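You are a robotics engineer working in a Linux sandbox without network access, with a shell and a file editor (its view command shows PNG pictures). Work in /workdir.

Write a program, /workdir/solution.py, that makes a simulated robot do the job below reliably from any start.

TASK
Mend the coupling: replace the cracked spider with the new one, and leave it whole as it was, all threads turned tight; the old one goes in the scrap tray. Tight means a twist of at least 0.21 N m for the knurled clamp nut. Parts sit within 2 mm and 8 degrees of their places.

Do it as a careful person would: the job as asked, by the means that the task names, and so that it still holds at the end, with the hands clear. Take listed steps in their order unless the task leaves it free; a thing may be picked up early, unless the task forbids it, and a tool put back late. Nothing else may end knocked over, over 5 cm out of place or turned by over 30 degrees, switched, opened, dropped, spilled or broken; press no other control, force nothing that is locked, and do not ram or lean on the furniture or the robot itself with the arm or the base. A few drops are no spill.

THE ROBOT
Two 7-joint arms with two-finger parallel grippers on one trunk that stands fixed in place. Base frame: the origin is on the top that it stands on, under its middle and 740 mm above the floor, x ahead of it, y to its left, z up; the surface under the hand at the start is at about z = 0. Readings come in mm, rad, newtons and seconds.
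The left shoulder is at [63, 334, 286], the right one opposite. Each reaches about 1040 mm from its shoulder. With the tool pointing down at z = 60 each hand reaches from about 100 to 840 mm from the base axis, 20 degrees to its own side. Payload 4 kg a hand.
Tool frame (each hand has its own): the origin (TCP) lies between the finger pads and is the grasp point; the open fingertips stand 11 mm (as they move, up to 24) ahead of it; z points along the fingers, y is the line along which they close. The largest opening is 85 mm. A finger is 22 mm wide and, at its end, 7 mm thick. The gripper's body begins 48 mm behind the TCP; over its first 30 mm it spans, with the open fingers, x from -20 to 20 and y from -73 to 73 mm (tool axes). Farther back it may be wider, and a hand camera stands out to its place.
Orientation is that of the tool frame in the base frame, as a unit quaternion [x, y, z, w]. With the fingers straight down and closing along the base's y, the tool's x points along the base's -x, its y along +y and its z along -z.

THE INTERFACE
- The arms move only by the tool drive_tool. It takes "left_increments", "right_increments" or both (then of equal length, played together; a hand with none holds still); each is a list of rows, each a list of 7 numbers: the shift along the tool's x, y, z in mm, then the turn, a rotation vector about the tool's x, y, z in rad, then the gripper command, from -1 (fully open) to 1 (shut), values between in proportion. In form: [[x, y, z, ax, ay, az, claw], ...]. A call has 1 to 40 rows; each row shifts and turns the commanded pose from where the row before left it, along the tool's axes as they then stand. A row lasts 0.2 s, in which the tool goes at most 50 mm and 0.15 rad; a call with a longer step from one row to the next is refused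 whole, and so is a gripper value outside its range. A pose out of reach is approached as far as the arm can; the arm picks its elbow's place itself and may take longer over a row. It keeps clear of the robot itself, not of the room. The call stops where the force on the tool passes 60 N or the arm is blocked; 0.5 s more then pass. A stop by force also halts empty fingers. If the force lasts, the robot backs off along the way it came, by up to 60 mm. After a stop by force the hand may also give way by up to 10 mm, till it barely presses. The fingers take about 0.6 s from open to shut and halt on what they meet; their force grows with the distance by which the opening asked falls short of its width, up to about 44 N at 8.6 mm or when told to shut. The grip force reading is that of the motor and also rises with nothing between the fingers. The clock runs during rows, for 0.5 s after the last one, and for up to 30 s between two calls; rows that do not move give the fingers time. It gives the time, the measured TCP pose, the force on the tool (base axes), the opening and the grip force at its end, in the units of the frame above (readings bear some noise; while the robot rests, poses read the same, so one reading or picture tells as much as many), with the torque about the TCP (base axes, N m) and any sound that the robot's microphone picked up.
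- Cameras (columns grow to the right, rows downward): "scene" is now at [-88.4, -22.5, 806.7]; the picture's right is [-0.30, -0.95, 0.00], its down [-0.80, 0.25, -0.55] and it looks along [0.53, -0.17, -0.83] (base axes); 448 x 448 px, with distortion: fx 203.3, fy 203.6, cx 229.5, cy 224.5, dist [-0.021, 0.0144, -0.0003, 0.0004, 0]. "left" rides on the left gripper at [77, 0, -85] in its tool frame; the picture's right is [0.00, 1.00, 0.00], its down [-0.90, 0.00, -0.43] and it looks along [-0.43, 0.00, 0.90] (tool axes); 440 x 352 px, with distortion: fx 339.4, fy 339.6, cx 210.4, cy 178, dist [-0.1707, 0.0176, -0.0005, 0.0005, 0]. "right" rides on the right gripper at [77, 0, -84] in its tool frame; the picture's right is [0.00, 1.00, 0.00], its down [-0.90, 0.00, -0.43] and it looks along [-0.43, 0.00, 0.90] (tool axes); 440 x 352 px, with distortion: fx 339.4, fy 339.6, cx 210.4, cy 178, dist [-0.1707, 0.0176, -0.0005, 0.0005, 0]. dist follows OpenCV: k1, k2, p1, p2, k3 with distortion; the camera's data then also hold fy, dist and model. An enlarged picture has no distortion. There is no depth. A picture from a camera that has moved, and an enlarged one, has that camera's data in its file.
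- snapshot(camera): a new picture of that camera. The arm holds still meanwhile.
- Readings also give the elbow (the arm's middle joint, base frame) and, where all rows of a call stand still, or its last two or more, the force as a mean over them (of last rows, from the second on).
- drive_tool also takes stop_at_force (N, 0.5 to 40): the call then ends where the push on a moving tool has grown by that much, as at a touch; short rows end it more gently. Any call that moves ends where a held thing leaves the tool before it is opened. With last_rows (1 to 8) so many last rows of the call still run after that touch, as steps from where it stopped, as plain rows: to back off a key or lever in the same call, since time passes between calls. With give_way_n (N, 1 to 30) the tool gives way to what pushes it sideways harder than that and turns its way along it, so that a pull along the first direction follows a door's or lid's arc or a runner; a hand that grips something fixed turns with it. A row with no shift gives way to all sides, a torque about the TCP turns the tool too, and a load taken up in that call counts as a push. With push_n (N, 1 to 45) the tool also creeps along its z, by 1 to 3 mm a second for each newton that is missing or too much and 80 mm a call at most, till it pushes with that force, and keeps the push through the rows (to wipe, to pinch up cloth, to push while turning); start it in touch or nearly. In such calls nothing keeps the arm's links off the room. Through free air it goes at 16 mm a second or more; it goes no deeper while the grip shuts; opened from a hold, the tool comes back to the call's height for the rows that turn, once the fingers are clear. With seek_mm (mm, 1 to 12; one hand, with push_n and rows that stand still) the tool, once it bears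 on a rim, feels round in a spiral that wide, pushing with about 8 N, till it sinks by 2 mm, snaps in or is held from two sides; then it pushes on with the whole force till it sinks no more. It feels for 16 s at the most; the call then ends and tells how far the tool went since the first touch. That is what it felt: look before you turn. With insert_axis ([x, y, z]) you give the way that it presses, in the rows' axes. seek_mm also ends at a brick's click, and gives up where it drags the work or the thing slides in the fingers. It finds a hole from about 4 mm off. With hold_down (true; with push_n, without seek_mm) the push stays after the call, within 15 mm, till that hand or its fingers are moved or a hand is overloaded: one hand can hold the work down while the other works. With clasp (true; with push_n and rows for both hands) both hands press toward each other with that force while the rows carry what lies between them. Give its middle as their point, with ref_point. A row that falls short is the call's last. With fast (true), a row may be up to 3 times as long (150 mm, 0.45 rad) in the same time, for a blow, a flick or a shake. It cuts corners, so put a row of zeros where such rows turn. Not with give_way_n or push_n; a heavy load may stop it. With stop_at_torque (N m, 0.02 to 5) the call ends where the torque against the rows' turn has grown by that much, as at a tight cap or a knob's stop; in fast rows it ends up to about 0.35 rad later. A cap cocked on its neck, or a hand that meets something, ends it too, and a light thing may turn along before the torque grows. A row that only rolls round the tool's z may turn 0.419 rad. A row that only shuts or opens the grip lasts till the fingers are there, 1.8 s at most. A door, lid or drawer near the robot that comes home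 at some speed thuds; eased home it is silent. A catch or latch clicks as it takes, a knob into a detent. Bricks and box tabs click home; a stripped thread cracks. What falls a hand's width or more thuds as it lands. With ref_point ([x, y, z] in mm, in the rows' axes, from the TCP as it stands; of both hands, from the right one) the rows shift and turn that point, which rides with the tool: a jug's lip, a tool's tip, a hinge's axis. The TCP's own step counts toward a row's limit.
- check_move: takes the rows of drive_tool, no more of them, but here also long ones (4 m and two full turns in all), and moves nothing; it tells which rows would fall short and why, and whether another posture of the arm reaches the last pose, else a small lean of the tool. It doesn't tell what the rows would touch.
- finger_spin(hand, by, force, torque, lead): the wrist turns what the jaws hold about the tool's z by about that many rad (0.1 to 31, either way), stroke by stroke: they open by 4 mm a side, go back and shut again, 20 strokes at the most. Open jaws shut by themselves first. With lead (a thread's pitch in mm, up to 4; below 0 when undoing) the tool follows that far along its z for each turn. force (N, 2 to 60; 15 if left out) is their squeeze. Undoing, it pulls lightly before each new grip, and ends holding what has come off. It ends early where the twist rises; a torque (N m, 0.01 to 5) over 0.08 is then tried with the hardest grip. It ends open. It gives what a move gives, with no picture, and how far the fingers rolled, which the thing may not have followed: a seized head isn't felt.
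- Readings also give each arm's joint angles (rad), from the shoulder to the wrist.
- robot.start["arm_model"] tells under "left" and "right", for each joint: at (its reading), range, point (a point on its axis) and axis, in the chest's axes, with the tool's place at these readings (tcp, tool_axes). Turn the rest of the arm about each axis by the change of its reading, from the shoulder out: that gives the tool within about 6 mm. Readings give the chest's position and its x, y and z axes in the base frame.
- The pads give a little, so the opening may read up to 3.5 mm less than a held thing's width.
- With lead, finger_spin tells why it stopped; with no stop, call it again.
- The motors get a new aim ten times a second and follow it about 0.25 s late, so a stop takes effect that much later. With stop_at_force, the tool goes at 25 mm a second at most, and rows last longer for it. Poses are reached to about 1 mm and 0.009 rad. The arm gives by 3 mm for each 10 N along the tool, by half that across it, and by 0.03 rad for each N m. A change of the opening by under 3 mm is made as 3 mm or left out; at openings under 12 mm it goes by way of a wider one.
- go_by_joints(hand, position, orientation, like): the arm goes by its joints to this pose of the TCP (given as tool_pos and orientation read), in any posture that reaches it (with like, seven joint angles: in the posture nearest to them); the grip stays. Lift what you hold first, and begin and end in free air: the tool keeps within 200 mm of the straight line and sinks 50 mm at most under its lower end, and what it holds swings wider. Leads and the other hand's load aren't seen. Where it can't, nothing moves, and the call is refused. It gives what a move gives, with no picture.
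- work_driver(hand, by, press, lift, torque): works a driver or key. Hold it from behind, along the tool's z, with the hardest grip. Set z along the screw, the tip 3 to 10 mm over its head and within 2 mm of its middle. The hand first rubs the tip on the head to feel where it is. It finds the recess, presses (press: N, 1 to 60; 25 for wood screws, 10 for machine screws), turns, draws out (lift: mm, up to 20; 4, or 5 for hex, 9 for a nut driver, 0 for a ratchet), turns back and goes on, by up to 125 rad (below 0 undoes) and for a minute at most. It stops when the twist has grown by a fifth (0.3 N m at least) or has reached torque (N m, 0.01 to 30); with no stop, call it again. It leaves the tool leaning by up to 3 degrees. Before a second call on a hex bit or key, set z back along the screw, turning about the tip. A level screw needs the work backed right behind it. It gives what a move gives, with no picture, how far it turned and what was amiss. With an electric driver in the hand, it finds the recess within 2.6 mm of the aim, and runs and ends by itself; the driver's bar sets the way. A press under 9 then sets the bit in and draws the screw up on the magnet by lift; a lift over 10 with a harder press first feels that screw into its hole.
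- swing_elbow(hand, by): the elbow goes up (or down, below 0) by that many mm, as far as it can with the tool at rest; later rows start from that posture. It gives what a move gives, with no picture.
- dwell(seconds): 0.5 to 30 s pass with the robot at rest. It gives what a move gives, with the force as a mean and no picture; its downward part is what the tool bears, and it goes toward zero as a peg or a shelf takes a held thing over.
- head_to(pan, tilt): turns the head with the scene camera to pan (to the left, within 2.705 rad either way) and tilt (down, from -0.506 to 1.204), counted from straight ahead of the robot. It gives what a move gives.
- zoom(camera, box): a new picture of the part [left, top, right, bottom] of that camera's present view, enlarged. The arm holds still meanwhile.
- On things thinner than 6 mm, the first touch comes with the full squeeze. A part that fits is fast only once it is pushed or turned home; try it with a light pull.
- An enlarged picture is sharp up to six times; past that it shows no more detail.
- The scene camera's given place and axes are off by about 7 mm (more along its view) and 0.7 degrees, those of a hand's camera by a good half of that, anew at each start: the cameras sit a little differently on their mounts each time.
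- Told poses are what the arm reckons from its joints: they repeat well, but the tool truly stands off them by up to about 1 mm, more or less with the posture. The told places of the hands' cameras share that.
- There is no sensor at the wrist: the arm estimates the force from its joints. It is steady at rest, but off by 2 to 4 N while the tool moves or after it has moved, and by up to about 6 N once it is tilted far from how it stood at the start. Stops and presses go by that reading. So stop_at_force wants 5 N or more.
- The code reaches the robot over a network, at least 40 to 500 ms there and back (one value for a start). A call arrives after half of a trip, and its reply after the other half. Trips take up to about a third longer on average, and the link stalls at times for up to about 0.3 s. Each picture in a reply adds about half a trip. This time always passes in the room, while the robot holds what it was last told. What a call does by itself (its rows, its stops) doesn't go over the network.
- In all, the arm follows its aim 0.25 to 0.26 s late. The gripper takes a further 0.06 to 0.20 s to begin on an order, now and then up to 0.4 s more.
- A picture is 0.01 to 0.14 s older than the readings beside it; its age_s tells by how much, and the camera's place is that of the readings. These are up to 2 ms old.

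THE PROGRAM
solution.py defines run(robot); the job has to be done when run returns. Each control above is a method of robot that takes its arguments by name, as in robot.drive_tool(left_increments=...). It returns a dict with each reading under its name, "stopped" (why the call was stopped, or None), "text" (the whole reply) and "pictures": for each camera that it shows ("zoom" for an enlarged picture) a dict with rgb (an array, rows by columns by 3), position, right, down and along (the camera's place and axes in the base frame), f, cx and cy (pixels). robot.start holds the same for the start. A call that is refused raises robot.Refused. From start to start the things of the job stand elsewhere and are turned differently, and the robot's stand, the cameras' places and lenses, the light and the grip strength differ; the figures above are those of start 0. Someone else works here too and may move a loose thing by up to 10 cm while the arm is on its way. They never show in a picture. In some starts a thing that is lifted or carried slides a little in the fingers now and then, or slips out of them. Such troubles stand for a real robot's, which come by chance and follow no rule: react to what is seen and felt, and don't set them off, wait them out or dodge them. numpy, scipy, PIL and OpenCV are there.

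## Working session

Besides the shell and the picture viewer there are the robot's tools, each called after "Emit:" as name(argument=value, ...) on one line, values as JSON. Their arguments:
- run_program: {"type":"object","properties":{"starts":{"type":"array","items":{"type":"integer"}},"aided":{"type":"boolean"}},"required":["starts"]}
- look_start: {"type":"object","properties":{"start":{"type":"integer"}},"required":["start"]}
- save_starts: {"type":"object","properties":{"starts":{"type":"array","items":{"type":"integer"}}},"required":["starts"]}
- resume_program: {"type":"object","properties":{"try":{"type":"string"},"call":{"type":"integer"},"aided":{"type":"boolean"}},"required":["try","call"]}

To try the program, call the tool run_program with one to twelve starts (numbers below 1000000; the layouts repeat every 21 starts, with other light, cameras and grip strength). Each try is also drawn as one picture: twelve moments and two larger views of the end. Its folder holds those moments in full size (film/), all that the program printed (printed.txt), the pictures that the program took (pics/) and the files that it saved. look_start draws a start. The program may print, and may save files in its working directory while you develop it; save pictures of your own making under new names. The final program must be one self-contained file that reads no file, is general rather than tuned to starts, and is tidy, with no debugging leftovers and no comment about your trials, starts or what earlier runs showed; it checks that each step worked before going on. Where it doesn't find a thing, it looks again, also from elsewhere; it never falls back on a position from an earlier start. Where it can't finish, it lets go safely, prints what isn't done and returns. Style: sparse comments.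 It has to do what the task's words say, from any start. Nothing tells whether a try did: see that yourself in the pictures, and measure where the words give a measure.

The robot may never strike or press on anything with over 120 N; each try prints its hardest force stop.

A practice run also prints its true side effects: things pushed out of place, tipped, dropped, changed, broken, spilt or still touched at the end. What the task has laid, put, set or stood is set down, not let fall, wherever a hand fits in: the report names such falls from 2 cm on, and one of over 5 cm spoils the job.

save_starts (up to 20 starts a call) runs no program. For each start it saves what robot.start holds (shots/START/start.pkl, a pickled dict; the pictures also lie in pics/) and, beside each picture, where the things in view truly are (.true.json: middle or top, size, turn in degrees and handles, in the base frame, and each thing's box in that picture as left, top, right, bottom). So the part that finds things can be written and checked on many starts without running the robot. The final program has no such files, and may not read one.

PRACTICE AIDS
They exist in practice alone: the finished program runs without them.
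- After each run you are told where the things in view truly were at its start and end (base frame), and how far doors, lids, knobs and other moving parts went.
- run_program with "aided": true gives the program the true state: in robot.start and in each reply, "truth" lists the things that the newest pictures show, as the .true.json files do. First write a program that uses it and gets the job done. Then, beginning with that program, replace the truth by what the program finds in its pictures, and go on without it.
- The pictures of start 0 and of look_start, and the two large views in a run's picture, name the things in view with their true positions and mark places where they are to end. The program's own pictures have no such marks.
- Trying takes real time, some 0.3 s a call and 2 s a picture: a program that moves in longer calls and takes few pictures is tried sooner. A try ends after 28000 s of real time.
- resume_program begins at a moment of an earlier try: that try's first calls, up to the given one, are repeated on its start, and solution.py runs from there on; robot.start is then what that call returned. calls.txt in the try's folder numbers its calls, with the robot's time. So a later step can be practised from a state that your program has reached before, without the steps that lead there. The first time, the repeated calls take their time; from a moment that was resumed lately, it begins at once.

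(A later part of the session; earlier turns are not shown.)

```bash
cd /workdir && cat src/c_vision.py
```

```text
# ---------------------------------------------------------------- seeing

NO_FIX = Pose(np.zeros(3), np.eye(3))
RAY_STEPS = np.r_[np.geomspace(1.2, 25, 16), np.arange(31, 160, 7)]


class View:
    """A picture with its camera; fix corrects the camera's told place, and blockers are (pose, solid) in the way."""

    def __init__(self, picture, fix=NO_FIX, blockers=()):
        self.blockers = list(blockers)
        self.rgb = np.asarray(picture["rgb"], np.float32)
        self.told = Pose(picture["position"], np.array([picture[k] for k in ("right", "down", "along")]).T)
        self.camera = self.told * fix
        self.f = np.array([picture["f"], picture.get("fy") or picture["f"]])
        self.middle = np.array([picture["cx"], picture["cy"]])
        self.dist = picture.get("dist")
        self.size = np.array(self.rgb.shape[1::-1])
        self.tone = cv2.GaussianBlur(np.log(self.rgb + 25), (0, 0), 0.8)

    def project(self, points, camera=None):
        camera = camera or self.camera
        local = (points - camera.p) @ camera.R
        xy = local[..., :2] / np.maximum(local[..., 2:], 1.0)
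        if self.dist is not None:
            r2 = np.minimum((xy ** 2).sum(-1, keepdims=True), 2.0)
            xy = xy * (1 + self.dist[0] * r2 + self.dist[1] * r2 ** 2)
        return xy * self.f + self.middle

    def holds(self, pixels, border=2):
        return ((pixels > border) & (pixels < self.size - 1 - border)).all(-1)

    def scale(self, point):
        """Pixels for each mm at a point."""
        return self.f[0] / np.linalg.norm(point - self.camera.p)

    def sample(self, image, pixels):
        pixels = np.asarray(pixels, np.float32)
        return cv2.remap(image, pixels[..., 0], pixels[..., 1], cv2.INTER_LINEAR, borderMode=cv2.BORDER_REPLICATE)

    def colours(self, points):
        return self.sample(self.rgb, self.project(points)[None])[0]

    def sees(self, shape, pose):
        """Which edge points of a shape nothing hides."""
        points = pose.map(shape.points)
        rays = self.camera.p - points
        rays /= np.linalg.norm(rays, axis=1, keepdims=True)
        on_way = points[:, None] + rays[:, None] * RAY_STEPS[:, None]
        hidden = np.zeros(len(points), bool)
        for place, solid in [(pose, shape.solid)] + self.blockers:
            hidden |= solid(place.inverse().map(on_way)).any(1)
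        return ~hidden


def trace_edges(view, shape, pose, reach):
    """Looks across each visible edge of the shape, within reach mm, for the edge in the picture."""
    seen = view.sees(shape, pose)
    points = pose.map(shape.points[seen])
    pixels = view.project(points)
    along = view.project(points + 0.2 * shape.tangents[seen] @ pose.R.T) - pixels
    along /= np.linalg.norm(along, axis=1, keepdims=True) + 1e-9
    inside = view.holds(pixels)
    if inside.sum() < 12:
        return None
    index, pixels, along = np.flatnonzero(seen)[inside], pixels[inside], along[inside]
    across = along @ [[0, 1], [-1, 0]]
    scale = view.scale(pose.p)
    span = max(reach * scale, 2.0)
    steps = np.arange(-np.ceil(span) - 1, np.ceil(span) + 1.1, 0.5)
    line = pixels[:, None] + across[:, None] * steps[:, None]
    profile = sum(view.sample(view.tone, line + along[:, None] * s * 0.4 * scale) for s in (-1, 0, 1)) / 3
    slope = np.linalg.norm(profile[:, 4:] - profile[:, :-4], axis=2)
    steps = steps[2:-2]
    peak = (slope >= np.roll(slope, 1, 1)) & (slope >= np.roll(slope, -1, 1))
    peak[:, [0, -1]] = False
    merit = peak * np.sqrt(slope) * np.exp(-0.7 * (steps / span) ** 2)
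    rows, best = np.arange(len(index)), np.clip(merit.argmax(1), 1, len(steps) - 2)
    before, at, after = (slope[rows, best + k] for k in (-1, 0, 1))
    shift = steps[best] + 0.25 * np.clip((before - after) / np.minimum(before - 2 * at + after, -1e-6), -1, 1)
    weight = np.clip((at - 0.025) / 0.09, 0, 1) * peak[rows, best]
    return index, pixels + across * shift[:, None], across / scale, weight


def edge_errors(view, shape, pose, trace, camera=None):
    index, found, across, _ = trace
    return ((view.project(pose.map(shape.points[index]), camera) - found) * across).sum(1)


def support(view, shape, pose, within=0.45):
    """The share of the shape's edges that the picture shows where they should be."""
    trace = trace_edges(view, shape, pose, 1.2)
    if trace is None:
        return 0.0
    within = max(within, 0.8 / view.scale(pose.p))
    close = np.abs(edge_errors(view, shape, pose, trace)) < within
    return float((close * trace[3]).sum() / max(len(close), 0.35 * len(shape.points)))


def robust_step(errors, size, weight, softness, prior):
    """A few reweighted Gauss-Newton steps on errors(x), from x = 0."""
    x = np.zeros(size)
    base = errors(x)
    slopes = np.stack([(errors(step) - base) / 1e-4 for step in np.eye(size) * 1e-4], 1)
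    for _ in range(6):
        w = weight / (1 + ((base + slopes @ x) / softness) ** 2) ** 1.5
        x = -np.linalg.solve(slopes.T @ (slopes * w[:, None]) + np.diag(prior), slopes.T @ (w * base))
    return x


DAMPING = np.array([0.01, 0.01, 0.01, 5.0, 5.0, 5.0])
LEVEL, UPRIGHT, FREE = [0, 1, 5], [0, 1, 2, 5], [0, 1, 2, 3, 4, 5]


def fit(views, shape, pose, free=LEVEL, reaches=(2.5, 1.5, 0.9, 0.6)):
    """Moves the pose till the shape's edges lie on those of the pictures. Gives the pose and its support."""
    axes = np.eye(6)[[k for k in free if k != 5 or shape.period]]
    for reach in reaches:
        traces = [(v, t) for v in views if (t := trace_edges(v, shape, pose, reach)) is not None]
        if not traces:
            return pose, 0.0

        def errors(x):
            return np.concatenate([edge_errors(v, shape, pose.nudged(x @ axes), t) for v, t in traces])

        weight = np.concatenate([t[3] for _, t in traces])
        pose = pose.nudged(robust_step(errors, len(axes), weight, reach / 2.5, axes @ DAMPING) @ axes)
    return pose, float(np.mean([support(v, shape, pose) for v in views]))


def fit_camera(views, shape, seen, z):
    """Finds the camera's mounting error from views of a level shape at height z, which seemed to be at these poses."""
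    rims = [pose.map(shape.points) for pose in seen]
    pixels = [view.project(rim) for view, rim in zip(views, rims)]
    units = np.array([1, 1, 1, 0.002, 0.002, 0.002])

    def errors(x):
        fix, pose = NO_FIX.nudged(x[:6] * units), Pose.flat(x[6:8], z, x[8])
        off = [(v.project(pose.map(shape.points), v.told * fix) - px) / v.scale(pose.p) for v, px in zip(views, pixels)]
        return np.r_[np.ravel([o.mean(0) for o in off]), 0.02 * x[:6], x[8] - seen[0].yaw]

    x = least_squares(errors, np.r_[np.zeros(6), seen[0].p[:2], seen[0].yaw]).x
    fix, pose = NO_FIX.nudged(x[:6] * units), Pose.flat(x[6:8], z, x[8])
    for reach in (2.0, 1.2, 0.8, 0.6):
        for view in views:
            view.camera = view.told * fix
        traces = [(v, t) for v in views if (t := trace_edges(v, shape, pose, reach)) is not None]

        def errors(x):
            moved = pose.nudged(np.r_[x[6:8], 0, 0, 0, x[8]])
            return np.concatenate([edge_errors(v, shape, moved, t, v.told * fix.nudged(x[:6])) for v, t in traces])

        prior = np.r_[[0.02] * 3, [3e4] * 3, 0.01, 0.01, 5.0 if shape.period else 1e9]
        x = robust_step(errors, 9, np.concatenate([t[3] for _, t in traces]), reach / 2.5, prior)
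        fix, pose = fix.nudged(x[:6]), pose.nudged(np.r_[x[6:8], 0, 0, 0, x[8]])
    for view in views:
        view.camera = view.told * fix
    return fix, pose, min(support(v, shape, pose) for v in views)


class Plan:
    """The picture laid out on a level plane, round a middle; rows run along y and columns along x."""

    def __init__(self, view, middle, z, half, cell):
        self.cell, self.z = cell, z
        self.corner = np.array(middle[:2], float) - half
        count = np.broadcast_to(np.round(2 * np.array(half) / cell).astype(int) + 1, 2)
        self.xy = self.corner + cell * np.stack(np.meshgrid(np.arange(count[0]), np.arange(count[1])), -1)
        pixels = view.project(np.dstack([self.xy, np.full(self.xy.shape[:2], float(z))]))
        blur = 0.4 * cell * view.scale(np.r_[middle[:2], z])
        self.rgb = view.sample(cv2.GaussianBlur(view.rgb, (0, 0), max(blur, 0.4)), pixels)
        self.shown = view.holds(pixels, 1)

    def place(self, column, row):
        return self.corner + self.cell * np.array([column, row])

    def spread(self, mask, outline):
        """The share of an outline's points (mm from each cell) that fall on the mask."""
        cells = np.round(np.asarray(outline)[:, :2] / self.cell).astype(int)
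        r = np.abs(cells).max()
        kernel = np.zeros((2 * r + 1, 2 * r + 1), np.float32)
        np.add.at(kernel, (cells[:, 1] + r, cells[:, 0] + r), 1 / len(cells))
        return cv2.filter2D(np.float32(mask), -1, kernel, borderType=cv2.BORDER_CONSTANT)


def match(view, shape, middle, z, half, cell=0.7, count=3):
    """The places within half of the middle where a level shape with its foot at z best explains the picture."""
    plan = Plan(view, middle, z + shape.height, half + shape.radius + 2, cell)
    tone = cv2.GaussianBlur(np.log(plan.rgb + 25), (0, 0), 0.9)
    gx, gy = (cv2.Sobel(tone, cv2.CV_32F, *d) / 4 for d in ((1, 0), (0, 1)))
    ways = np.arange(8) * PI / 8
    slopes = [np.linalg.norm(gx * np.cos(a) + gy * np.sin(a), axis=2) for a in ways]
    sharp = [(slopes[k] - 0.8 * slopes[(k + 4) % 8]).clip(0, 0.2) / 0.2 * plan.shown for k in range(8)]
    colour = shape.colour(plan.rgb) & plan.shown
    top = np.abs(shape.points[:, 2] - shape.height) < 1.2
    best, turns = np.zeros(plan.shown.shape, np.float32), np.zeros(plan.shown.shape)
    for yaw in np.arange(0, shape.top_period - 1e-6, PI / 36) if shape.top_period else [0.0]:
        turn = rot(UP * yaw)
        points, tangents = shape.points[top] @ turn.T, shape.tangents[top] @ turn.T
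        way = np.round(np.arctan2(tangents[:, 0], -tangents[:, 1]) / (PI / 8)).astype(int) % 8
        edges = sum(plan.spread(sharp[k], points[way == k]) * np.mean(way == k) for k in np.unique(way))
        score = edges * (0.2 + plan.spread(colour, shape.face @ turn.T))
        turns[score > best] = yaw
        best = np.maximum(best, score)
    best[np.abs(plan.xy - middle[:2]).max(2) > half] = 0
    poses = []
    while len(poses) < count and best.max() > 0.1:
        row, column = np.unravel_index(best.argmax(), best.shape)
        poses.append(Pose.flat(plan.place(column, row), z, turns[row, column]))
        cv2.circle(best, (int(column), int(row)), int(4 / cell), 0, -1)
    return poses


def coloured(view, shape, pose):
    return float(shape.colour(view.colours(pose.map(shape.face))).mean())


def rated(view, shape, pose, free=LEVEL, reaches=(2.5, 1.5, 0.9, 0.6)):
    """The fitted pose, and how sure it is by edges and colour (0 to 1)."""
    pose, score = fit([view], shape, pose, free, reaches)
    return pose, score * min(1.0, 0.2 + coloured(view, shape, pose))


def surest(results):
    return max(results, key=lambda result: result[1], default=(None, 0.0))


def locate(view, shape, middle, half, heights):
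    """The best level pose near the middle with the foot at one of the heights, and how sure it is."""
    cell = max(0.7, (half + shape.radius) / 140)
    starts = [pose for z in heights for pose in match(view, shape, middle, z, half, cell)]
    if shape is HUB:
        starts = [Pose.flat(pose.p, pose.p[2], yaw) for pose in starts for yaw in np.arange(6) * PI / 9]
    return surest(rated(view, shape, pose) for pose in starts)


def loosen(view, shape, pose, score):
    """Tries whether a leaning pose, or one at another height, explains the picture clearly better."""
    chance = np.random.default_rng(0)
    best = pose, score
    for spread in np.r_[0, np.linspace(1, 0.3, 40)]:
        start = best[0].nudged(spread * chance.normal(0, [3, 3, 3, 0.2, 0.2, 0.25]))
        best = surest([best, rated(view, shape, start, FREE, (4, 3, 2.2, 1.5, 0.9, 0.6))])
        if best[1] > shape.sure + 0.28:
            break
    return best if best[1] > score + 0.08 else (pose, score)


def screw_bearing(view, hub):
    """The bearing of the hub's set screw if the picture shows it, else None."""
    bearings = np.arctan2(*(view.camera.p - hub.p)[1::-1]) + np.radians(np.arange(-70, 70.1, 0.5))
    band = np.mean([view.colours(hub.p + np.c_[21.1 * unit(bearings).T, np.full(len(bearings), z)]).mean(1)
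                    for z in (26.5, 27.5, 28.5)], 0)
    band = np.log(band + 10).astype(np.float32)[None]
    dip = (cv2.morphologyEx(band, cv2.MORPH_CLOSE, np.ones((1, 45))) - band)[0]
    at = np.convolve(dip, np.ones(20), "same").argmax()
    if not 24 <= at < len(bearings) - 24 or dip[at - 8:at + 9].mean() < 0.22:
        return None
    near = slice(at - 22, at + 23)
    dark = np.clip(dip[near] / dip[at - 8:at + 9].mean() - 0.25, 0, 0.5)
    return float(np.average(bearings[near], weights=dark))


def refine(view, shape, guess, held=False):
    """The pose of a part that lies about at the guess, and how sure it is."""
    pose, score = rated(view, shape, guess, FREE if held else LEVEL)
    if score < shape.sure + 0.2:
        pose, score = surest([(pose, score), locate(view, shape, guess.p, 14.0, [guess.p[2]])])
    pose, score = loosen(view, shape, pose, score)
    bearing = screw_bearing(view, pose) if shape is HUB else None
    if bearing is not None:
        return pose.turned(bearing - SCREW_AT - pose.yaw), score
    if shape.period:
        pose = pose * Pose.flat((0, 0), 0, shape.period * np.round((guess.yaw - pose.yaw) / shape.period))
    return pose, score


def blobs(plan, mask, least, most):
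    """Patches of a mask with an area between least and most (mm2), as (outline in mm, area, cells)."""
    count, labels = cv2.connectedComponents(np.uint8(mask & plan.shown))
    found = []
    for label in range(1, count):
        cells = labels == label
        area = cells.sum() * plan.cell ** 2
        if least < area < most:
            found.append((np.float32(plan.xy[cells]), area, cells))
    return sorted(found, key=lambda blob: -blob[1])


def table_colour(rgb):
    pixels = rgb.reshape(-1, 3)
    _, sat, val = hsv(pixels)
    grey = pixels[(sat < 0.3) & (val > 0.17) & (val < 0.75)]
    return np.median(grey, 0) if len(grey) > 50 else np.full(3, 110.0)


def unlike_table(rgb, table):
    """How far the hue is from the table's, and how much brighter (both as logarithms)."""
    ratio = np.log((rgb + 12) / (table + 12))
    return np.ptp(ratio, axis=-1), ratio.mean(-1)


def footing(view, part, tips):
    """The share of the fingertips' places where something stands higher than what the part lies on."""
    pixels = view.project(tips)
    rgb = view.sample(view.rgb, pixels[None])[0]
    tint, bright = unlike_table(rgb, table_colour(view.rgb))
    hue, sat, _ = hsv(rgb)
    wood = (hue > 15) & (hue < 42) & (sat > 0.2) & (sat < 0.68)
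    clear = (tint < 0.2) & (bright < 0.35) | part.colour(rgb) | wood & (tips[:, 2] > 13) | is_yellow(rgb) & (part is OLD)
    return float(np.mean(~clear & view.holds(pixels)))


class Overview:
    """The work top as the head camera shows it."""

    MIDDLE, HALF = np.array([320.0, -90.0]), np.array([300.0, 510.0])
    AREAS = {PLATE: (5000, 24000), TRAY: (5000, 26000), HUB: (700, 4500), NUT: (150, 1800),
             NEW: (150, 4200), OLD: (150, 4200)}

    def __init__(self, view):
        self.plan = plan = Plan(view, self.MIDDLE, 10.0, self.HALF, 3.0)
        x, y = plan.xy[..., 0], plan.xy[..., 1]
        self.table = table_colour(plan.rgb[plan.shown & (x < 440) & (np.abs(y) < 290)])
        tint, bright = unlike_table(plan.rgb, self.table)
        self.paper = (bright > 0.38) & (tint < 0.3) & plan.shown
        sheet = cv2.morphologyEx(np.uint8(self.paper & (x > 380) & (np.abs(y) < 300)), cv2.MORPH_OPEN, np.ones((4, 4)))
        self.back = float(np.percentile(x[sheet > 0], 2)) if sheet.sum() > 200 else 520.0
        grey = np.float32(bright)
        rough = cv2.morphologyEx(grey, cv2.MORPH_GRADIENT, np.ones((3, 3))) > 0.2
        free = (tint < 0.14) & (np.abs(bright) < 0.45) & ~rough & plan.shown & (x < self.back)
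        free = cv2.morphologyEx(np.uint8(free), cv2.MORPH_CLOSE, np.ones((2, 2)))
        self.room = cv2.distanceTransform(np.pad(free, 1), cv2.DIST_L2, 5)[1:-1, 1:-1] * plan.cell
        hue, sat, _ = hsv(plan.rgb)
        self.posts = self.places((hue > 195) & (hue < 235) & (sat > 0.4), 6000, 30000)

    def places(self, mask, least, most):
        """Middles of such patches, but not of those that are printed on paper."""
        found = []
        for outline, _, cells in blobs(self.plan, mask, least, most):
            rim = (cv2.dilate(np.uint8(cells), np.ones((9, 9))) > 0) & ~cells
            middle = np.array(cv2.minAreaRect(outline)[0])
            if middle[0] < self.back + 10 and (self.paper[rim].mean() < 0.3 or middle[0] < self.back - 40):
                found.append(middle)
        return found

    def guesses(self, shape):
        mask = self.paper if shape is HUB else shape.colour(self.plan.rgb)
        if shape is OLD:
            mask &= hsv(self.plan.rgb)[1] > 0.5
        return self.places(mask, *self.AREAS[shape])

    def room_at(self, points):
        cells = np.round((points[..., :2] - self.plan.corner) / self.plan.cell).astype(int)
        cells = np.clip(cells, 0, np.array(self.room.shape[::-1]) - 1)
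        return self.room[cells[..., 1], cells[..., 0]]
```

```bash
cd /workdir && cat src/d_motion.py src/e_bench.py
```

```text
# ---------------------------------------------------------------- moving

FLIP = np.diag([-1.0, 1.0, -1.0])
OPEN, TRAVEL, WRIST = 85.0, 165.0, 310.0
ROLLS = (0.6, 5.65)


def shares(length, step, angle=0.0):
    """How far along a move each row ends; the first and the last row go half as far."""
    count = int(max(1, np.ceil(length / step), np.ceil(angle / 0.13)))
    return np.r_[np.arange(count) + 0.5, count] / count


def straight(start, end, step=35.0):
    change = start.change_to(end)
    return [start.nudged(u * change) for u in shares(np.linalg.norm(change[:3]), step, np.linalg.norm(change[3:]))]


class Rig:
    """The robot and its newest readings."""

    def __init__(self, robot):
        self.robot, self.readings = robot, dict(robot.start)

    def call(self, name, **arguments):
        try:
            reply = getattr(self.robot, name)(**arguments)
        except self.robot.Refused as refusal:
            raise Trouble(f"{name} was refused: {refusal}") from refusal
        self.readings.update(reply)
        return reply


class Arm:
    """Its poses are those of the tool, flipped so that z points up the fingers and the camera lies toward -x."""

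    def __init__(self, rig, side):
        self.rig, self.side = rig, side
        start = rig.readings
        self.shoulder = np.add(start["arm_model"][side]["point"][1], start["chest position"])
        self.lens = View(start["pictures"][side])
        self.mount = self.pose.inverse() * self.lens.told
        self.aim, self.opening = self.pose, OPEN
        self.fix, self.held, self.grip = NO_FIX, None, None

    def read(self, name):
        return np.array(self.rig.readings[f"{self.side}_{name}"], float)

    @property
    def pose(self):
        return Pose(self.read("tool_pos"), Rotation.from_quat(self.read("orientation")).as_matrix() @ FLIP)

    @property
    def width(self):
        return float(self.read("width"))

    def bearing(self, point):
        return np.arctan2(point[1] - self.shoulder[1], point[0] - self.shoulder[0])

    def roll(self, pose):
        """The hand's yaw against the arm's bearing; at pi the camera is on the far side."""
        return (pose.yaw - self.bearing(pose.p)) % (2 * PI)

    def over(self, point, z, roll):
        return Pose.flat(point, z, self.bearing(point) + roll)

    def reaches(self, pose, spare=0.0):
        wrist = pose.p + WRIST * pose.R[:, 2]
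        far = np.linalg.norm(wrist - self.shoulder)
        rolls = self.roll(pose), (pose.yaw - self.bearing(wrist)) % (2 * PI)
        return 265 < far < 700 and all(ROLLS[0] + spare <= roll <= ROLLS[1] - spare for roll in rolls)

    def drive(self, path, **options):
        """Runs through the poses, one to a row. Gives why it was stopped, if it was."""
        stopped = None
        while path and not stopped:
            rows = []
            for pose in path[:40]:
                step, self.aim = self.aim.inverse() * pose, pose
                row = np.r_[FLIP @ step.p, FLIP @ rotvec(step.R), 1 - 2 * self.opening / OPEN]
                rows.append(np.round(row, 6).tolist())
            stopped = self.rig.call("drive_tool", **{f"{self.side}_increments": rows}, **options)["stopped"]
            path = path[40:]
        if stopped:
            self.aim = self.pose
        if self.held and self.width < self.held.width - 12:
            part, self.held = self.held, None
            raise Dropped(part, self.pose.p)
        return stopped

    def move(self, path):
        """A move through free air."""
        stopped = self.drive(path)
        miss = self.aim.change_to(self.pose)
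        if stopped or np.linalg.norm(miss[:3]) > 5 or np.linalg.norm(miss[3:]) > 0.06:
            self.aim = self.pose
            raise Trouble(f"the {self.side} arm did not get where it should")
        self.aim = self.aim.nudged(0.5 * miss)

    def line(self, goal, step=35.0):
        self.move(straight(self.aim, goal, step))

    def polar(self, pose):
        bearing, roll = self.bearing(pose.p), self.roll(pose)
        lean = rotvec(rot(-UP * bearing) @ pose.R @ rot(-UP * roll))
        return np.r_[apart(pose.p, self.shoulder), bearing, pose.p[2], roll, lean]

    def travel(self, goal):
        """Up, round the shoulder above everything on the work top, and down."""
        def pose_at(radius, bearing, z, roll, *lean):
            xy = self.shoulder[:2] + radius * unit(bearing)
            return Pose([*xy, z], rot(UP * bearing) @ rot(lean) @ rot(UP * roll))

        level = max(self.aim.p[2], goal.p[2], TRAVEL)
        up, over = self.aim.raised(level - self.aim.p[2]), goal.raised(level - goal.p[2])
        start, end = self.polar(up), self.polar(over)
        change = end - start
        length = np.hypot(change[0], change[1] * max(start[0], end[0]))
        angle = np.hypot(change[1] + change[3], np.linalg.norm(change[4:]) + abs(change[1]) * max(up.tilt, over.tilt))
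        across = [pose_at(*(start + u * change)) for u in shares(length, 35.0, angle)]
        self.move(straight(self.aim, up) + across + straight(over, goal))

    def feel(self, goal, step=2.0, force=7.0):
        """A straight move that ends at a touch. Tells whether there was one."""
        return bool(self.drive(straight(self.aim, goal, step), stop_at_force=force))

    def rolling(self, angle, step=0.3):
        """The path of a roll about the fingers' own axis, anticlockwise from above."""
        count = int(np.ceil(abs(angle) / step))
        return [self.aim * Pose.flat((0, 0), 0, angle * (k + 1) / count) for k in range(count)]

    def jaws(self, opening):
        self.held = None
        opening = min(opening, OPEN)
        if opening != self.opening:
            self.opening = opening
            self.drive([self.aim])

    def take(self, part, grip):
        self.jaws(0.0)
        if abs(self.width - part.width) > 3.5:
            raise Trouble(f"the fingers missed the {part.name}")
        self.held, self.grip = part, grip

    def photo(self, point, half=None):
        """A picture, enlarged to half mm each way from a point if that is given."""
        blockers = [(self.pose, finger_solid(self.width))]
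        if self.held:
            blockers.append((self.pose * self.grip, self.held.solid))
        if half is None:
            return View(self.rig.call("snapshot", camera=self.side)["pictures"][self.side], self.fix, blockers)
        camera = self.pose * self.mount * self.fix
        size = self.lens.size
        reach = np.minimum(size / size[1] * self.lens.f[0] * half / np.linalg.norm(point - camera.p), size / 2)
        middle = np.clip(self.lens.project(point, camera), reach, size - reach)
        box = [int(v) for v in np.r_[middle - reach, middle + reach]]
        return View(self.rig.call("zoom", camera=self.side, box=box)["pictures"]["zoom"], self.fix, blockers)


# ---------------------------------------------------------------- keeping track of things

BODY = [((0, 0), 70), ((60, 330), 50), ((60, -330), 50)]


def hand_balls(opening):
    """Balls (x, y, z, radius) that stand for the hand; the first four are the corners of the fingertips."""
    half, tip = opening / 2, 4 - finger_reach(opening)
    pairs = [(8, half + 4, tip, 4), (-8, half + 4, tip, 4), (0, half + 14, 22, 12), (0, half + 16, 62, 20)]
    body = [(0, 0, 100, 48), (-77, 0, 95, 30), (0, 0, 200, 50), (0, 0, WRIST, 55)]
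    return np.array([(x, side * y, z, r) for x, y, z, r in pairs for side in (-1, 1)] + body)


def cheapest(options):
    return min(options, key=lambda option: option[0])


class Bench:
    """Knows where things are, and finds them again."""

    def __init__(self, robot):
        self.rig = Rig(robot)
        self.arms = [Arm(self.rig, "right"), Arm(self.rig, "left")]
        self.stack = [OLD, HUB, NUT]
        self.stand, self.hub_turn = None, PI / 3
        self.known, self.hints, self.lookalikes = {}, {}, {}
        self.top, self.head_error = None, np.zeros(3)

    def overview(self, picture=None):
        view = View(picture or self.rig.call("snapshot", camera="scene")["pictures"]["scene"])
        view.camera = Pose(view.told.p + self.head_error, view.told.R)
        return Overview(view)

    def seat(self, shape):
        if shape is LOWER:
            return self.stand
        return self.stand * Pose.flat((0, 0), shape.seat, self.hub_turn if shape is HUB else SPIDER_AT)

    def on_mandrel(self, pose):
        return apart(pose.p, self.stand.p) < 10 and pose.p[2] > 45

    def clearance(self, hand, opening, at_stand=False, but=None):
        """How far the hand stays from the tall things on the work top."""
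        balls = hand_balls(opening)
        points = hand.map(balls[:, :3])
        things = [(xy, radius, 400) for xy, radius in BODY] + [(xy, 45, 82) for xy in self.top.posts]
        things += [(pose.p, shape.radius, pose.p[2] + shape.height) for shape, pose in self.known.items()
                   if shape not in (but, TRAY, *self.stack)]
        if not at_stand:
            things.append((self.stand.p, 28, 110))
        gaps = [np.maximum(np.hypot(*(points[:, :2] - xy[:2]).T) - radius, points[:, 2] - top)
                for xy, radius, top in things]
        gaps.append(0.9 * (self.top.back + 0.5 * points[:, 2] - points[:, 0]))
        return float((np.min(gaps, 0) - balls[:, 3]).min())

    def strain(self, arm, hand, opening, **scope):
        """What speaks against a pose of the hand."""
        if not (arm.reaches(hand, 0.15) and arm.reaches(hand.raised(max(0.0, TRAVEL - hand.p[2])))):
            return np.inf
        gap = self.clearance(hand, opening, **scope)
        rolling = abs(arm.roll(hand) - arm.roll(arm.aim))
        return np.inf if gap < 0 else 2 * max(0, 25 - gap) + 30 * hand.tilt + 1.5 * rolling

    def arm_for(self, point, z):
        def ease(arm):
            hand = arm.over(point, z, PI)
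            return arm.reaches(hand.raised(-8)) and arm.reaches(hand.raised(TRAVEL - z)), arm.side == "right"
        return max(self.arms, key=ease)

    @property
    def fitter(self):
        return self.arm_for(self.stand.p, OLD.seat + 22)

    def park(self, but=None):
        for arm in self.arms:
            rest = arm.shoulder[:2] + (320, np.sign(arm.shoulder[1]) * 170)
            if arm is not but and (apart(arm.aim.p, rest) > 120 or arm.aim.p[2] < 280):
                arm.travel(arm.over(rest, 330, np.clip(arm.roll(arm.aim), *ROLLS)))

    def use(self, arm):
        self.park(but=arm)
        if arm.fix is NO_FIX:
            self.calibrate(arm)

    def face(self, arm, point, z, back=0.0, roll=None):
        """Brings the hand over a point, leaning it if the point is close to the arm's base."""
        options = []
        for turn in np.r_[arm.roll(arm.aim), np.arange(0.8, 5.6, 0.39)]:
            for lean in (0.0, 0.15, 0.3, 0.45, 0.6):
                hand = arm.over(point, z, turn) * Pose.flat((back, 0), 0)
                hand = hand.nudged(np.r_[0, 0, 0, lean * unit(arm.bearing(point) + PI / 2), 0])
                cost = 60 * lean + (0 if roll is None else 40 * abs(turn - roll))
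                options.append((cost + self.strain(arm, hand, arm.opening, at_stand=True), hand))
        cost, hand = cheapest(options)
        if cost < np.inf:
            arm.travel(hand)
        return cost < np.inf

    def calibrate(self, arm):
        """Finds how the hand's camera really sits, from views of the coupling's top from all sides."""
        shape = self.stack[-1] if self.stack else LOWER
        for first in (0.85, 1.25, 0.65):
            guess, views, seen = self.seat(shape), [], []
            low = next((z for z in (150, 180, 210) if arm.reaches(arm.over(guess.p, z, PI))), 240)
            for z, roll in [(low, first + 1.45 * k) for k in range(4)] + [(low + 80, first + 3.6)]:
                arm.travel(arm.over(guess.p, z, roll))
                view = arm.photo(guess.p + UP * shape.height, 40)
                starts = match(view, shape, guess.p, guess.p[2], 22)
                pose, score = surest(rated(view, shape, start, UPRIGHT) for start in starts)
                if score > shape.sure:
                    views.append(view)
                    seen.append(pose)
            if len(views) >= 4:
                fix, pose, score = fit_camera(views, shape, seen, guess.p[2])
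                if score > shape.sure:
                    arm.fix, self.stand = fix, Pose.flat(pose.p, 0, self.stand.yaw)
                    return views
            self.find_stand(arm)
        raise Trouble("the coupling cannot be seen well")

    def guesses(self, shape):
        """Where to look for a thing: where it was last, where the head camera shows it, and then everywhere."""
        last = self.hints.get(shape, Overview.MIDDLE)
        if shape in self.hints:
            yield last
        self.park()
        places = [xy for xy in self.overview().guesses(shape) if not self.is_lookalike(shape, xy)]
        yield from sorted(places, key=lambda xy: apart(xy, last))[:4]
        grid = [np.array([x, y]) for x in (170, 380) for y in (-460, -260, -60, 140)]
        yield from sorted(grid, key=lambda xy: apart(xy, last))

    def is_lookalike(self, shape, xy):
        return any(apart(xy, other) < 25 for other in self.lookalikes.get(shape, []))

    def search(self, shape, heights, arm=None):
        """Yields the poses at which a wide view from a hand shows such a thing, with the arm that saw it."""
        for guess in self.guesses(shape):
            looker = arm or self.arm_for(guess, 260)
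            self.park(but=looker)
            if shape is not PLATE:
                self.use(looker)
            if not looker.held:
                looker.jaws(OPEN)
            if self.face(looker, guess, 260, back=-35):
                pose, score = locate(looker.photo(guess), shape, guess, 135, heights)
                if score > shape.sure * (0.4 if isinstance(shape, Part) else 1) and not self.is_lookalike(shape, pose.p):
                    yield looker, pose
        raise Trouble(f"the {shape.name} is not to be seen")

    def find_stand(self, arm):
        self.hints[PLATE] = self.stand.p
        _, plate = next(self.search(PLATE, [0], arm))
        self.stand = Pose.flat(plate.p, 0, self.stand.yaw + wrap(plate.yaw - self.stand.yaw, PI))

    def find_tray(self, arm):
        _, tray = next(self.search(TRAY, [0], arm))
        self.known[TRAY], self.hints[TRAY] = tray, tray.p
        return tray

    def find(self, part):
        near_stand = part in self.hints and apart(self.hints[part], self.stand.p) < 90
        for arm, pose in self.search(part, [0, 14] + [part.seat + 5] * near_stand):
            if self.face(arm, pose.p, max(150, pose.p[2] + 90)):
                self.known[part] = pose
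                view = self.sight(arm, part)
                if part in self.known:
                    return view

    def sight(self, arm, part):
        """Measures a loose part where it should be, or else forgets that place."""
        guess = self.known.pop(part)
        view = arm.photo(guess.p + UP * part.height / 2, 50)
        pose, score = refine(view, part, guess)
        if score > part.sure:
            self.known[part], self.hints[part] = pose, pose.p
        return view

    def sight_stand(self, arm):
        """Measures the stand and its top part. If they are no longer there, it finds them and tells so."""
        top = self.stack[-1] if self.stack else LOWER
        view = arm.photo(self.stand.p + UP * (self.seat(top).p[2] + top.height), 42)
        pose, score = refine(view, top, self.seat(top))
        if score < top.sure or apart(pose.p, self.stand.p) > 5:
            self.find_stand(arm)
            return False
        if top in (OLD, NEW):
            view.blockers.append((pose, top.solid))
            lower, score = rated(view, LOWER, self.stand)
            self.stand = lower if score > LOWER.sure else self.stand
        else:
            self.stand = Pose.flat(pose.p, 0, pose.yaw if top is LOWER else self.stand.yaw)
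        if top is not LOWER:
            self.known[top] = pose
        return True

    def visit_stand(self, arm, roll=None):
        for k in range(4):
            self.face(arm, self.stand.p, 150, roll=roll if k < 2 else 1.5 * k)
            if self.sight_stand(arm):
                return
        raise Trouble("the coupling does not look as it should")

    def sight_grip(self, arm):
        """Measures how the part sits in the fingers."""
        part, guess = arm.held, arm.pose * arm.grip
        view = arm.photo(guess.p + UP * part.height / 2, part.radius + 9)
        view.blockers.pop()
        pose, score = refine(view, part, guess, held=True)
        if score > part.sure:
            arm.grip = arm.pose.inverse() * pose

    def survey(self):
        """Finds the coupling, and notes how it is put together."""
        self.park()
        picture = self.rig.call("snapshot", camera="scene")["pictures"]["scene"]
        self.top = self.overview(picture)
        rough = (self.top.guesses(PLATE) + [Overview.MIDDLE])[0]
        self.stand = Pose.flat(rough, 0)
        self.find_stand(self.arm_for(rough, 150))
        arm = self.fitter
        self.park(but=arm)
        views = self.calibrate(arm)
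        if apart(rough, self.stand.p) < 35:
            self.head_error[:2] += self.stand.p[:2] - rough
            self.top = self.overview(picture)
        self.hints.update({shape: xy for shape in (TRAY, NEW) for xy in self.top.guesses(shape)[:1]})
        self.lookalikes = {part: [xy for xy in self.top.guesses(part) if apart(xy, self.stand.p) > 110]
                           for part in (NUT, HUB)}
        plate, score = rated(arm.photo(self.stand.p), PLATE, self.stand)
        self.note_hub(views, plate.yaw if score > PLATE.sure else self.stand.yaw)
        if TRAY in self.hints:
            self.use(self.arm_for(self.hints[TRAY], 26))

    def note_hub(self, views, plate_yaw):
        """The hub's turn on the stand, by its jaws and its set screw. The stand's x points to a lower jaw."""
        for view in views:
            view.blockers.append((self.seat(NUT), NUT.solid))
        hub, _ = surest(fit(views, HUB, Pose.flat(self.stand.p, HUB.seat, plate_yaw + turn), [0, 1]) for turn in (0, PI / 3))
        screws = [bearing - SCREW_AT for view in views if (bearing := screw_bearing(view, hub)) is not None]
        screws = [yaw for yaw in screws if abs(wrap(yaw - plate_yaw, PI / 3)) < 0.15]
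        sixths = round(wrap((screws + [hub.yaw])[0] - plate_yaw) / (PI / 3))
        flip = 0 if sixths % 2 else PI
        self.stand, self.hub_turn = Pose.flat(self.stand.p, 0, plate_yaw + flip), sixths * PI / 3 - flip
```

```bash
cd /workdir && cat src/f_handling.py src/g_job.py
```

```text
# ---------------------------------------------------------------- taking and setting down

ARM_TURNS = np.arange(6) * PI / 3
ANY_TURNS = np.arange(24) * PI / 12
LEANS = [0.0] + [way * lean for lean in (0.2, 0.35, 0.5, 0.62) for way in (-1, 1)]
SPARE = 18.0


def grip_on(part, turn=0.0, lean=0.0):
    """The hand's pose in the frame of the part that it holds."""
    tip = Pose([-8.7 * np.sin(lean), 0, part.tips + 11 * abs(np.sin(lean))], rot([0, lean, 0]))
    return Pose.flat((0, 0), 0, turn) * tip * Pose.flat((0, 0), finger_reach(part.width))


def fingertips(hand, opening):
    return hand.map(hand_balls(opening)[:4, :3])


def close_to(pose, other, shift, angle):
    change = pose.change_to(other)
    return np.linalg.norm(change[:3]) < shift and np.linalg.norm(change[3:]) < angle


class Handling(Bench):
    def __init__(self, robot):
        super().__init__(robot)
        self.bad_spots = []

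    def best_grasp(self, part, taker, view, failed):
        pose, opening, options = self.known[part], part.width + SPARE, []
        mounted = self.on_mandrel(pose)
        lane = np.array([(x, side * y, -finger_reach(opening)) for x in (-10, 0, 10) for side in (-1, 1)
                         for y in np.linspace(part.width / 2 + 3, opening / 2 + 8, 4)])
        for turn in ARM_TURNS + PI / 2 if part in (OLD, NEW) else ANY_TURNS:
            for lean in [0.0] if mounted else LEANS:
                hand = pose * grip_on(part, turn, lean)
                hand = hand.raised(max(0.0, 5.5 - fingertips(hand, part.width)[:, 2].min()))
                cost = 25 * (lean != 0) + 60 * sum(close_to(hand, other, 20, 0.4) for other in failed)
                if part is HUB:
                    cost += 12 * abs(wrap(SCREW_AT - turn - PI))
                    cost += 80 * (not self.fitter.reaches(self.seat(HUB) * grip_on(HUB, turn), 0.3))
                elif view and not mounted:
                    cost += 250 * footing(view, part, hand.map(lane))
                options += [(cost + 45 * (arm is not taker) + self.strain(arm, hand, opening, at_stand=mounted, but=part),
                             arm, hand) for arm in self.arms]
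        cost, arm, hand = cheapest(options)
        if cost == np.inf:
            raise Trouble(f"the {part.name} lies out of reach")
        return arm, hand

    def look_for_screw(self, arm):
        for roll in (1.0, 2.4, 3.8, 5.2):
            if HUB in self.known and self.face(arm, self.known[HUB].p, 140, roll=roll):
                view = self.sight(arm, HUB)
                if HUB in self.known and screw_bearing(view, self.known[HUB]) is not None:
                    return

    def pick(self, part, taker):
        """Lifts a part, with that hand if it can. It is measured again just before the fingers go down."""
        failed, view, fresh, screw_sought = [], None, False, part is not HUB or part in self.stack
        for _ in range(14):
            if part in self.stack and not fresh:
                self.known[part] = self.seat(part)
            elif part not in self.known:
                view, fresh = self.find(part), False
            arm, hand = self.best_grasp(part, taker, view, failed)
            if not fresh or not close_to(arm.aim, hand.raised(55), 10, 0.3):
                self.use(arm)
                arm.jaws(part.width + SPARE)
                arm.travel(hand.raised(55))
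                if part in self.stack:
                    fresh = self.sight_stand(arm)
                else:
                    view, fresh = self.sight(arm, part), True
                if not screw_sought and part in self.known and screw_bearing(view, self.known[part]) is None:
                    self.look_for_screw(arm)
                    fresh, screw_sought = False, True
                continue
            arm.line(hand.raised(part.height - part.tips + 8))
            if arm.feel(hand, step=4.0) and arm.pose.p[2] > hand.p[2] + 3:
                arm.line(hand.raised(55))
                failed.append(hand)
                fresh = False
                continue
            arm.take(part, hand.inverse() * self.known[part])
            self.lift(arm)
            return arm
        raise Trouble(f"the {part.name} could not be taken")

    def lift(self, arm):
        part, pose = arm.held, arm.pose * arm.grip
        self.known.pop(part, None)
        self.hints[part] = pose.p
        was_on = part in self.stack
        if was_on:
            self.stack.remove(part)
        if not self.on_mandrel(pose):
            arm.line(arm.aim.raised(30), 15.0)
        elif arm.feel(arm.aim.raised(max(2.0, STUD_TOP + 5 - pose.p[2])), step=5.0, force=14.0):
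            arm.feel(arm.aim.raised(pose.p[2] - (arm.pose * arm.grip).p[2]))
            arm.jaws(part.width + SPARE)
            self.stack += [part] * was_on
            raise Trouble(f"the {part.name} does not lift off")
        arm.line(arm.aim.raised(max(0.0, TRAVEL - arm.aim.p[2])))

    def fetch(self, part, taker):
        """Gets a part into that hand, square to the fingers, by way of a free spot if need be."""
        for _ in range(4):
            arm = self.pick(part, taker)
            if arm is taker and arm.grip.tilt < 0.15:
                return
            self.set_aside(arm, taker)
        raise Trouble(f"the {part.name} does not sit right in the fingers")

    def free_spot(self, arms):
        xy = self.top.plan.xy
        things = [(at, radius + 35) for at, radius in BODY] + [(at, 68) for at in [self.stand.p] + self.top.posts]
        things += [(pose.p, 62 if shape is TRAY else shape.radius + 8) for shape, pose in self.known.items()]
        things += [(at, 30) for at in self.bad_spots]
        room = np.min([self.top.room, xy[..., 0] - 60] + [np.linalg.norm(xy - at[:2], axis=2) - r for at, r in things], 0)
        merit = np.minimum(room, 62) - 0.05 * np.linalg.norm(xy - self.stand.p[:2], axis=2)
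        for arm in arms:
            far = np.linalg.norm(xy - arm.shoulder[:2], axis=2)
            merit[(far < 280) | (far > 650)] -= 100
        return xy[np.unravel_index(merit.argmax(), merit.shape)]

    def set_down(self, arm, targets, cost):
        """Lowers the held part onto the easiest of these poses. Tells whether it met the ground there."""
        part = arm.held
        opening = part.width + 12
        for measured in range(4):
            hands = [target * arm.grip.inverse() for target in targets]
            total, hand = cheapest((self.strain(arm, hand, opening) + cost(hand), hand) for hand in hands)
            if total == np.inf:
                return False
            if measured and close_to(arm.aim, hand.raised(40), 15, 0.35):
                break
            arm.travel(hand.raised(40))
            self.sight_grip(arm)
        arm.line(hand.raised(28))
        touched = arm.feel(hand.raised(7), step=5.0) or arm.feel(hand.raised(-8))
        if not touched or arm.pose.p[2] > hand.p[2] + 6:
            arm.line(hand.raised(40))
            return False
        self.known[part] = hand * arm.grip
        self.hints[part] = self.known[part].p
        arm.jaws(opening)
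        arm.line(arm.aim.raised(60))
        return True

    def set_aside(self, arm, taker=None):
        def crowding(hand):
            return 2 * max(0, 20 - self.top.room_at(fingertips(hand, arm.width + 12)).min())

        for _ in range(5):
            spot = self.free_spot({arm, taker or arm})
            if self.set_down(arm, [Pose.flat(spot, 0, turn) for turn in ANY_TURNS], crowding):
                return
            self.bad_spots.append(spot)
        raise Trouble("there is no free spot on the work top")

    def slide_on(self, arm, turns, depth):
        """Lowers the held part over the mandrel, till its foot is at that depth."""
        part, hover = arm.held, STUD_TOP + 10 - depth

        def hand_for(turn):
            if part is HUB and NEW in self.known:
                turn += wrap(self.known[NEW].yaw - self.seat(NEW).yaw, PI / 3)
            return Pose.flat(self.stand.p, depth, self.seat(part).yaw + turn) * arm.grip.inverse()

        for _ in range(5):
            cost, turn = cheapest((self.strain(arm, hand_for(t), part.width + SPARE, at_stand=True), t) for t in turns)
            if cost == np.inf:
                break
            arm.travel(hand_for(turn).raised(hover + 5) * Pose.flat((35, 0), 0))
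            self.sight_grip(arm)
            if arm.grip.tilt > 0.15:
                break
            if not self.sight_stand(arm):
                continue
            hand = hand_for(turn)
            arm.line(hand.raised(hover))
            arm.line(hand.raised(hover - 5))
            for twist in (0.0, 0.05, -0.05, 0.1, -0.1):
                goal = hand.turned(twist)
                if twist:
                    arm.drive([goal.raised(arm.pose.p[2] - hand.p[2] + 2.5)])
                arm.feel(goal.raised(-4))
                short = arm.pose.p[2] - hand.p[2]
                if short < 2.0:
                    return
                if depth + short > 80:
                    break
            arm.feel(hand.raised(hover), step=5.0, force=14.0)
        raise Trouble(f"the {part.name} does not go onto the coupling")


# ---------------------------------------------------------------- the job

TIGHT = 0.21
NUT_GRIP = grip_on(NUT)


class Job(Handling):
    def grip_nut(self, arm, foot, roll):
        """Takes a new grip on the nut, whose foot is at that height."""
        hand = arm.over(self.stand.p, foot + NUT_GRIP.p[2], roll)
        arm.jaws(NUT.width + 13)
        if arm.aim.p[2] > hand.p[2] + 10:
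            arm.line(hand.raised(22))
            if arm.feel(hand, step=4.0) and arm.pose.p[2] > hand.p[2] + 3:
                raise Trouble("the fingers do not get round the nut")
        else:
            arm.move(arm.rolling(roll - arm.roll(arm.aim), 0.38))
            arm.line(hand)
        arm.take(NUT, NUT_GRIP.inverse())

    def stroke(self, arm, roll, **options):
        """Turns the nut to that roll of the hand. Gives how far it rose by that, and whether the turn was stopped."""
        start = arm.roll(arm.aim)
        arm.drive([arm.aim.raised(np.sign(roll - start))])
        stopped = arm.drive(arm.rolling(roll - start), **options)
        return (arm.roll(arm.aim) - start) * PITCH / (2 * PI), bool(stopped)

    def nut_holds(self, arm):
        """A light pull tells whether the nut is on its thread."""
        before = arm.pose.p[2]
        arm.drive([arm.aim.raised(2.5)])
        if arm.pose.p[2] > before + 1.2:
            return False
        arm.drive([arm.aim.raised(-2.5)])
        return True

    def unscrew(self):
        arm = self.fitter
        self.use(arm)
        self.visit_stand(arm, ROLLS[0])
        foot = self.known[NUT].p[2]
        for _ in range(16):
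            self.grip_nut(arm, min(foot, NUT_FREE), ROLLS[0])
            foot += self.stroke(arm, ROLLS[1])[0]
            if not self.nut_holds(arm):
                self.lift(arm)
                return arm
        raise Trouble("the nut does not come off")

    def find_lost(self, part):
        if part not in self.stack and part not in self.known:
            self.find(part)
        if part is NUT and part not in self.stack and self.on_mandrel(self.known[NUT]):
            self.stack.append(NUT)

    def take_off(self, part):
        self.find_lost(part)
        if part is NUT and part in self.stack:
            self.set_aside(self.unscrew())
        elif part in self.stack or apart(self.known[part].p, self.stand.p) < 100:
            self.set_aside(self.pick(part, self.fitter))

    def scrap_old_spider(self):
        if TRAY not in self.hints:
            self.find_tray(None)
        arm = self.arm_for(self.hints[TRAY], 26)
        self.fetch(OLD, arm)
        tray = self.find_tray(arm)
        targets = [tray * Pose.flat((0, 0), 4, turn) for turn in ANY_TURNS]
        targets += [target.nudged(np.r_[0, 0, 0, lean * unit(arm.bearing(tray.p) + PI / 2), 0])
                    for target in targets for lean in (0.1, 0.2)]
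        if not self.set_down(arm, targets, lambda hand: 40 * abs(np.cos(hand.yaw - tray.yaw)) + 100 * hand.tilt):
            raise Trouble("the cracked spider does not get into the tray")
        self.sight(arm, OLD)
        if OLD not in self.known or self.known[OLD].p[2] > 12:
            raise Trouble("the cracked spider does not lie in the tray")

    def put_on(self, part):
        arm = self.fitter
        self.fetch(part, arm)
        self.slide_on(arm, ARM_TURNS if part is NEW else [0.0], part.seat)
        arm.jaws(part.width + SPARE)
        self.check_seat(arm, part)

    def check_seat(self, arm, part):
        """Looks whether the part sits in its place; if not, it counts as loose."""
        self.known[part], self.hints[part] = self.seat(part), self.stand.p
        self.face(arm, self.stand.p, 150)
        self.sight(arm, part)
        if part not in self.known or not close_to(self.known[part], self.seat(part), 2.5, 0.1):
            raise Trouble(f"the {part.name} does not sit right")
        self.stack.append(part)

    def twist(self, arm, count):
        """The twist after each of some short turns; a single reading is too unsteady."""
        readings = []
        for _ in range(count):
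            arm.drive(arm.rolling(-0.06))
            readings.append(arm.read("ft_torque")[2])
        return readings

    def is_tight(self, arm):
        """Turns the nut finger tight, and compares the twist with what the empty hand reads."""
        loaded = np.mean(self.twist(arm, 14)[4:])
        arm.jaws(NUT.width + 13)
        return loaded > 0.08 and loaded - np.mean(self.twist(arm, 8)) > TIGHT + 0.02

    def start_thread(self, arm):
        self.fetch(NUT, arm)
        self.slide_on(arm, ANY_TURNS, NUT_FREE)
        self.stack.append(NUT)
        foot = NUT_FREE
        for _ in range(3):
            self.grip_nut(arm, foot, ROLLS[1])
            rise, _ = self.stroke(arm, ROLLS[0])
            if self.nut_holds(arm):
                return foot + rise
            arm.feel(arm.aim.raised(-6))
        self.lift(arm)
        raise Trouble("the nut does not take on its thread")

    def screw_on(self):
        arm = self.fitter
        self.find_lost(NUT)
        if NUT in self.stack:
            self.use(arm)
            self.visit_stand(arm, ROLLS[1])
            foot = self.known[NUT].p[2]
        else:
            foot = self.start_thread(arm)
        stiff = False
        for _ in range(20):
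            self.grip_nut(arm, max(foot, NUT.seat), ROLLS[1])
            if not stiff and foot > NUT.seat - 0.6:
                rise, stiff = self.stroke(arm, ROLLS[0], stop_at_torque=0.25)
                foot += rise
            elif self.is_tight(arm):
                return self.check_nut(arm)
            else:
                foot, stiff = max(foot - 0.15, NUT.seat), False
        raise Trouble("the nut does not get tight")

    def check_nut(self, arm):
        """Two views give the nut's height. A nut that is tight but stands high comes off again."""
        views = []
        for roll in (4.4, 1.8):
            self.face(arm, self.stand.p, 150, roll=roll)
            views.append(arm.photo(self.stand.p + UP * 105, 36))
        nut, _ = surest(fit(views, NUT, self.seat(NUT).raised(rise), UPRIGHT) for rise in (0, 3, 6))
        if nut.p[2] > NUT.seat + 1.2:
            self.set_aside(self.unscrew())
            raise Trouble("the nut jams before it is down")

    def recover(self, trouble):
        """Brings the hands up after a mishap, and sets aside what they still hold."""
        if isinstance(trouble, Dropped):
            self.hints[trouble.part] = trouble.place
        for arm in self.arms:
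            if arm.held in self.stack or not arm.held and not arm.opening:
                arm.jaws(max(arm.width, NUT.width) + 14)
            if arm.aim.p[2] < TRAVEL - 1:
                arm.feel(arm.aim.raised(TRAVEL - arm.aim.p[2]), step=5.0, force=14.0)
            if arm.held:
                self.set_aside(arm)

    def attempt(self, step, *arguments):
        trouble = None
        for _ in range(6):
            try:
                if trouble:
                    self.recover(trouble)
                return step(*arguments)
            except Trouble as error:
                trouble = error
                print(f"Trouble: {error}.")
        raise trouble

    def let_go(self):
        """Lowers whatever is still held till it rests on something, and takes the hands away."""
        for arm in self.arms:
            if arm.held and arm.held not in self.stack:
                arm.feel(arm.aim.raised(15 - arm.aim.p[2]), step=3.0)
            arm.jaws(max(arm.width + 14, arm.opening))
            arm.line(arm.aim.raised(max(0.0, TRAVEL - arm.aim.p[2])))
        self.park()


def run(robot):
    job = Job(robot)
    steps = [("find the coupling", job.survey),
             ("take off the nut", job.take_off, NUT),
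             ("take off the hub", job.take_off, HUB),
             ("put the cracked spider in the scrap tray", job.scrap_old_spider),
             ("fit the new spider", job.put_on, NEW),
             ("fit the hub", job.put_on, HUB),
             ("tighten the nut", job.screw_on)]
    try:
        while steps:
            job.attempt(*steps[0][1:])
            steps.pop(0)
        print("The coupling is mended.")
    except Trouble:
        print("Not done: " + "; ".join(name for name, *_ in steps) + ".")
    try:
        job.attempt(job.let_go)
    except Trouble:
        print("The hands could not be taken away.")
```

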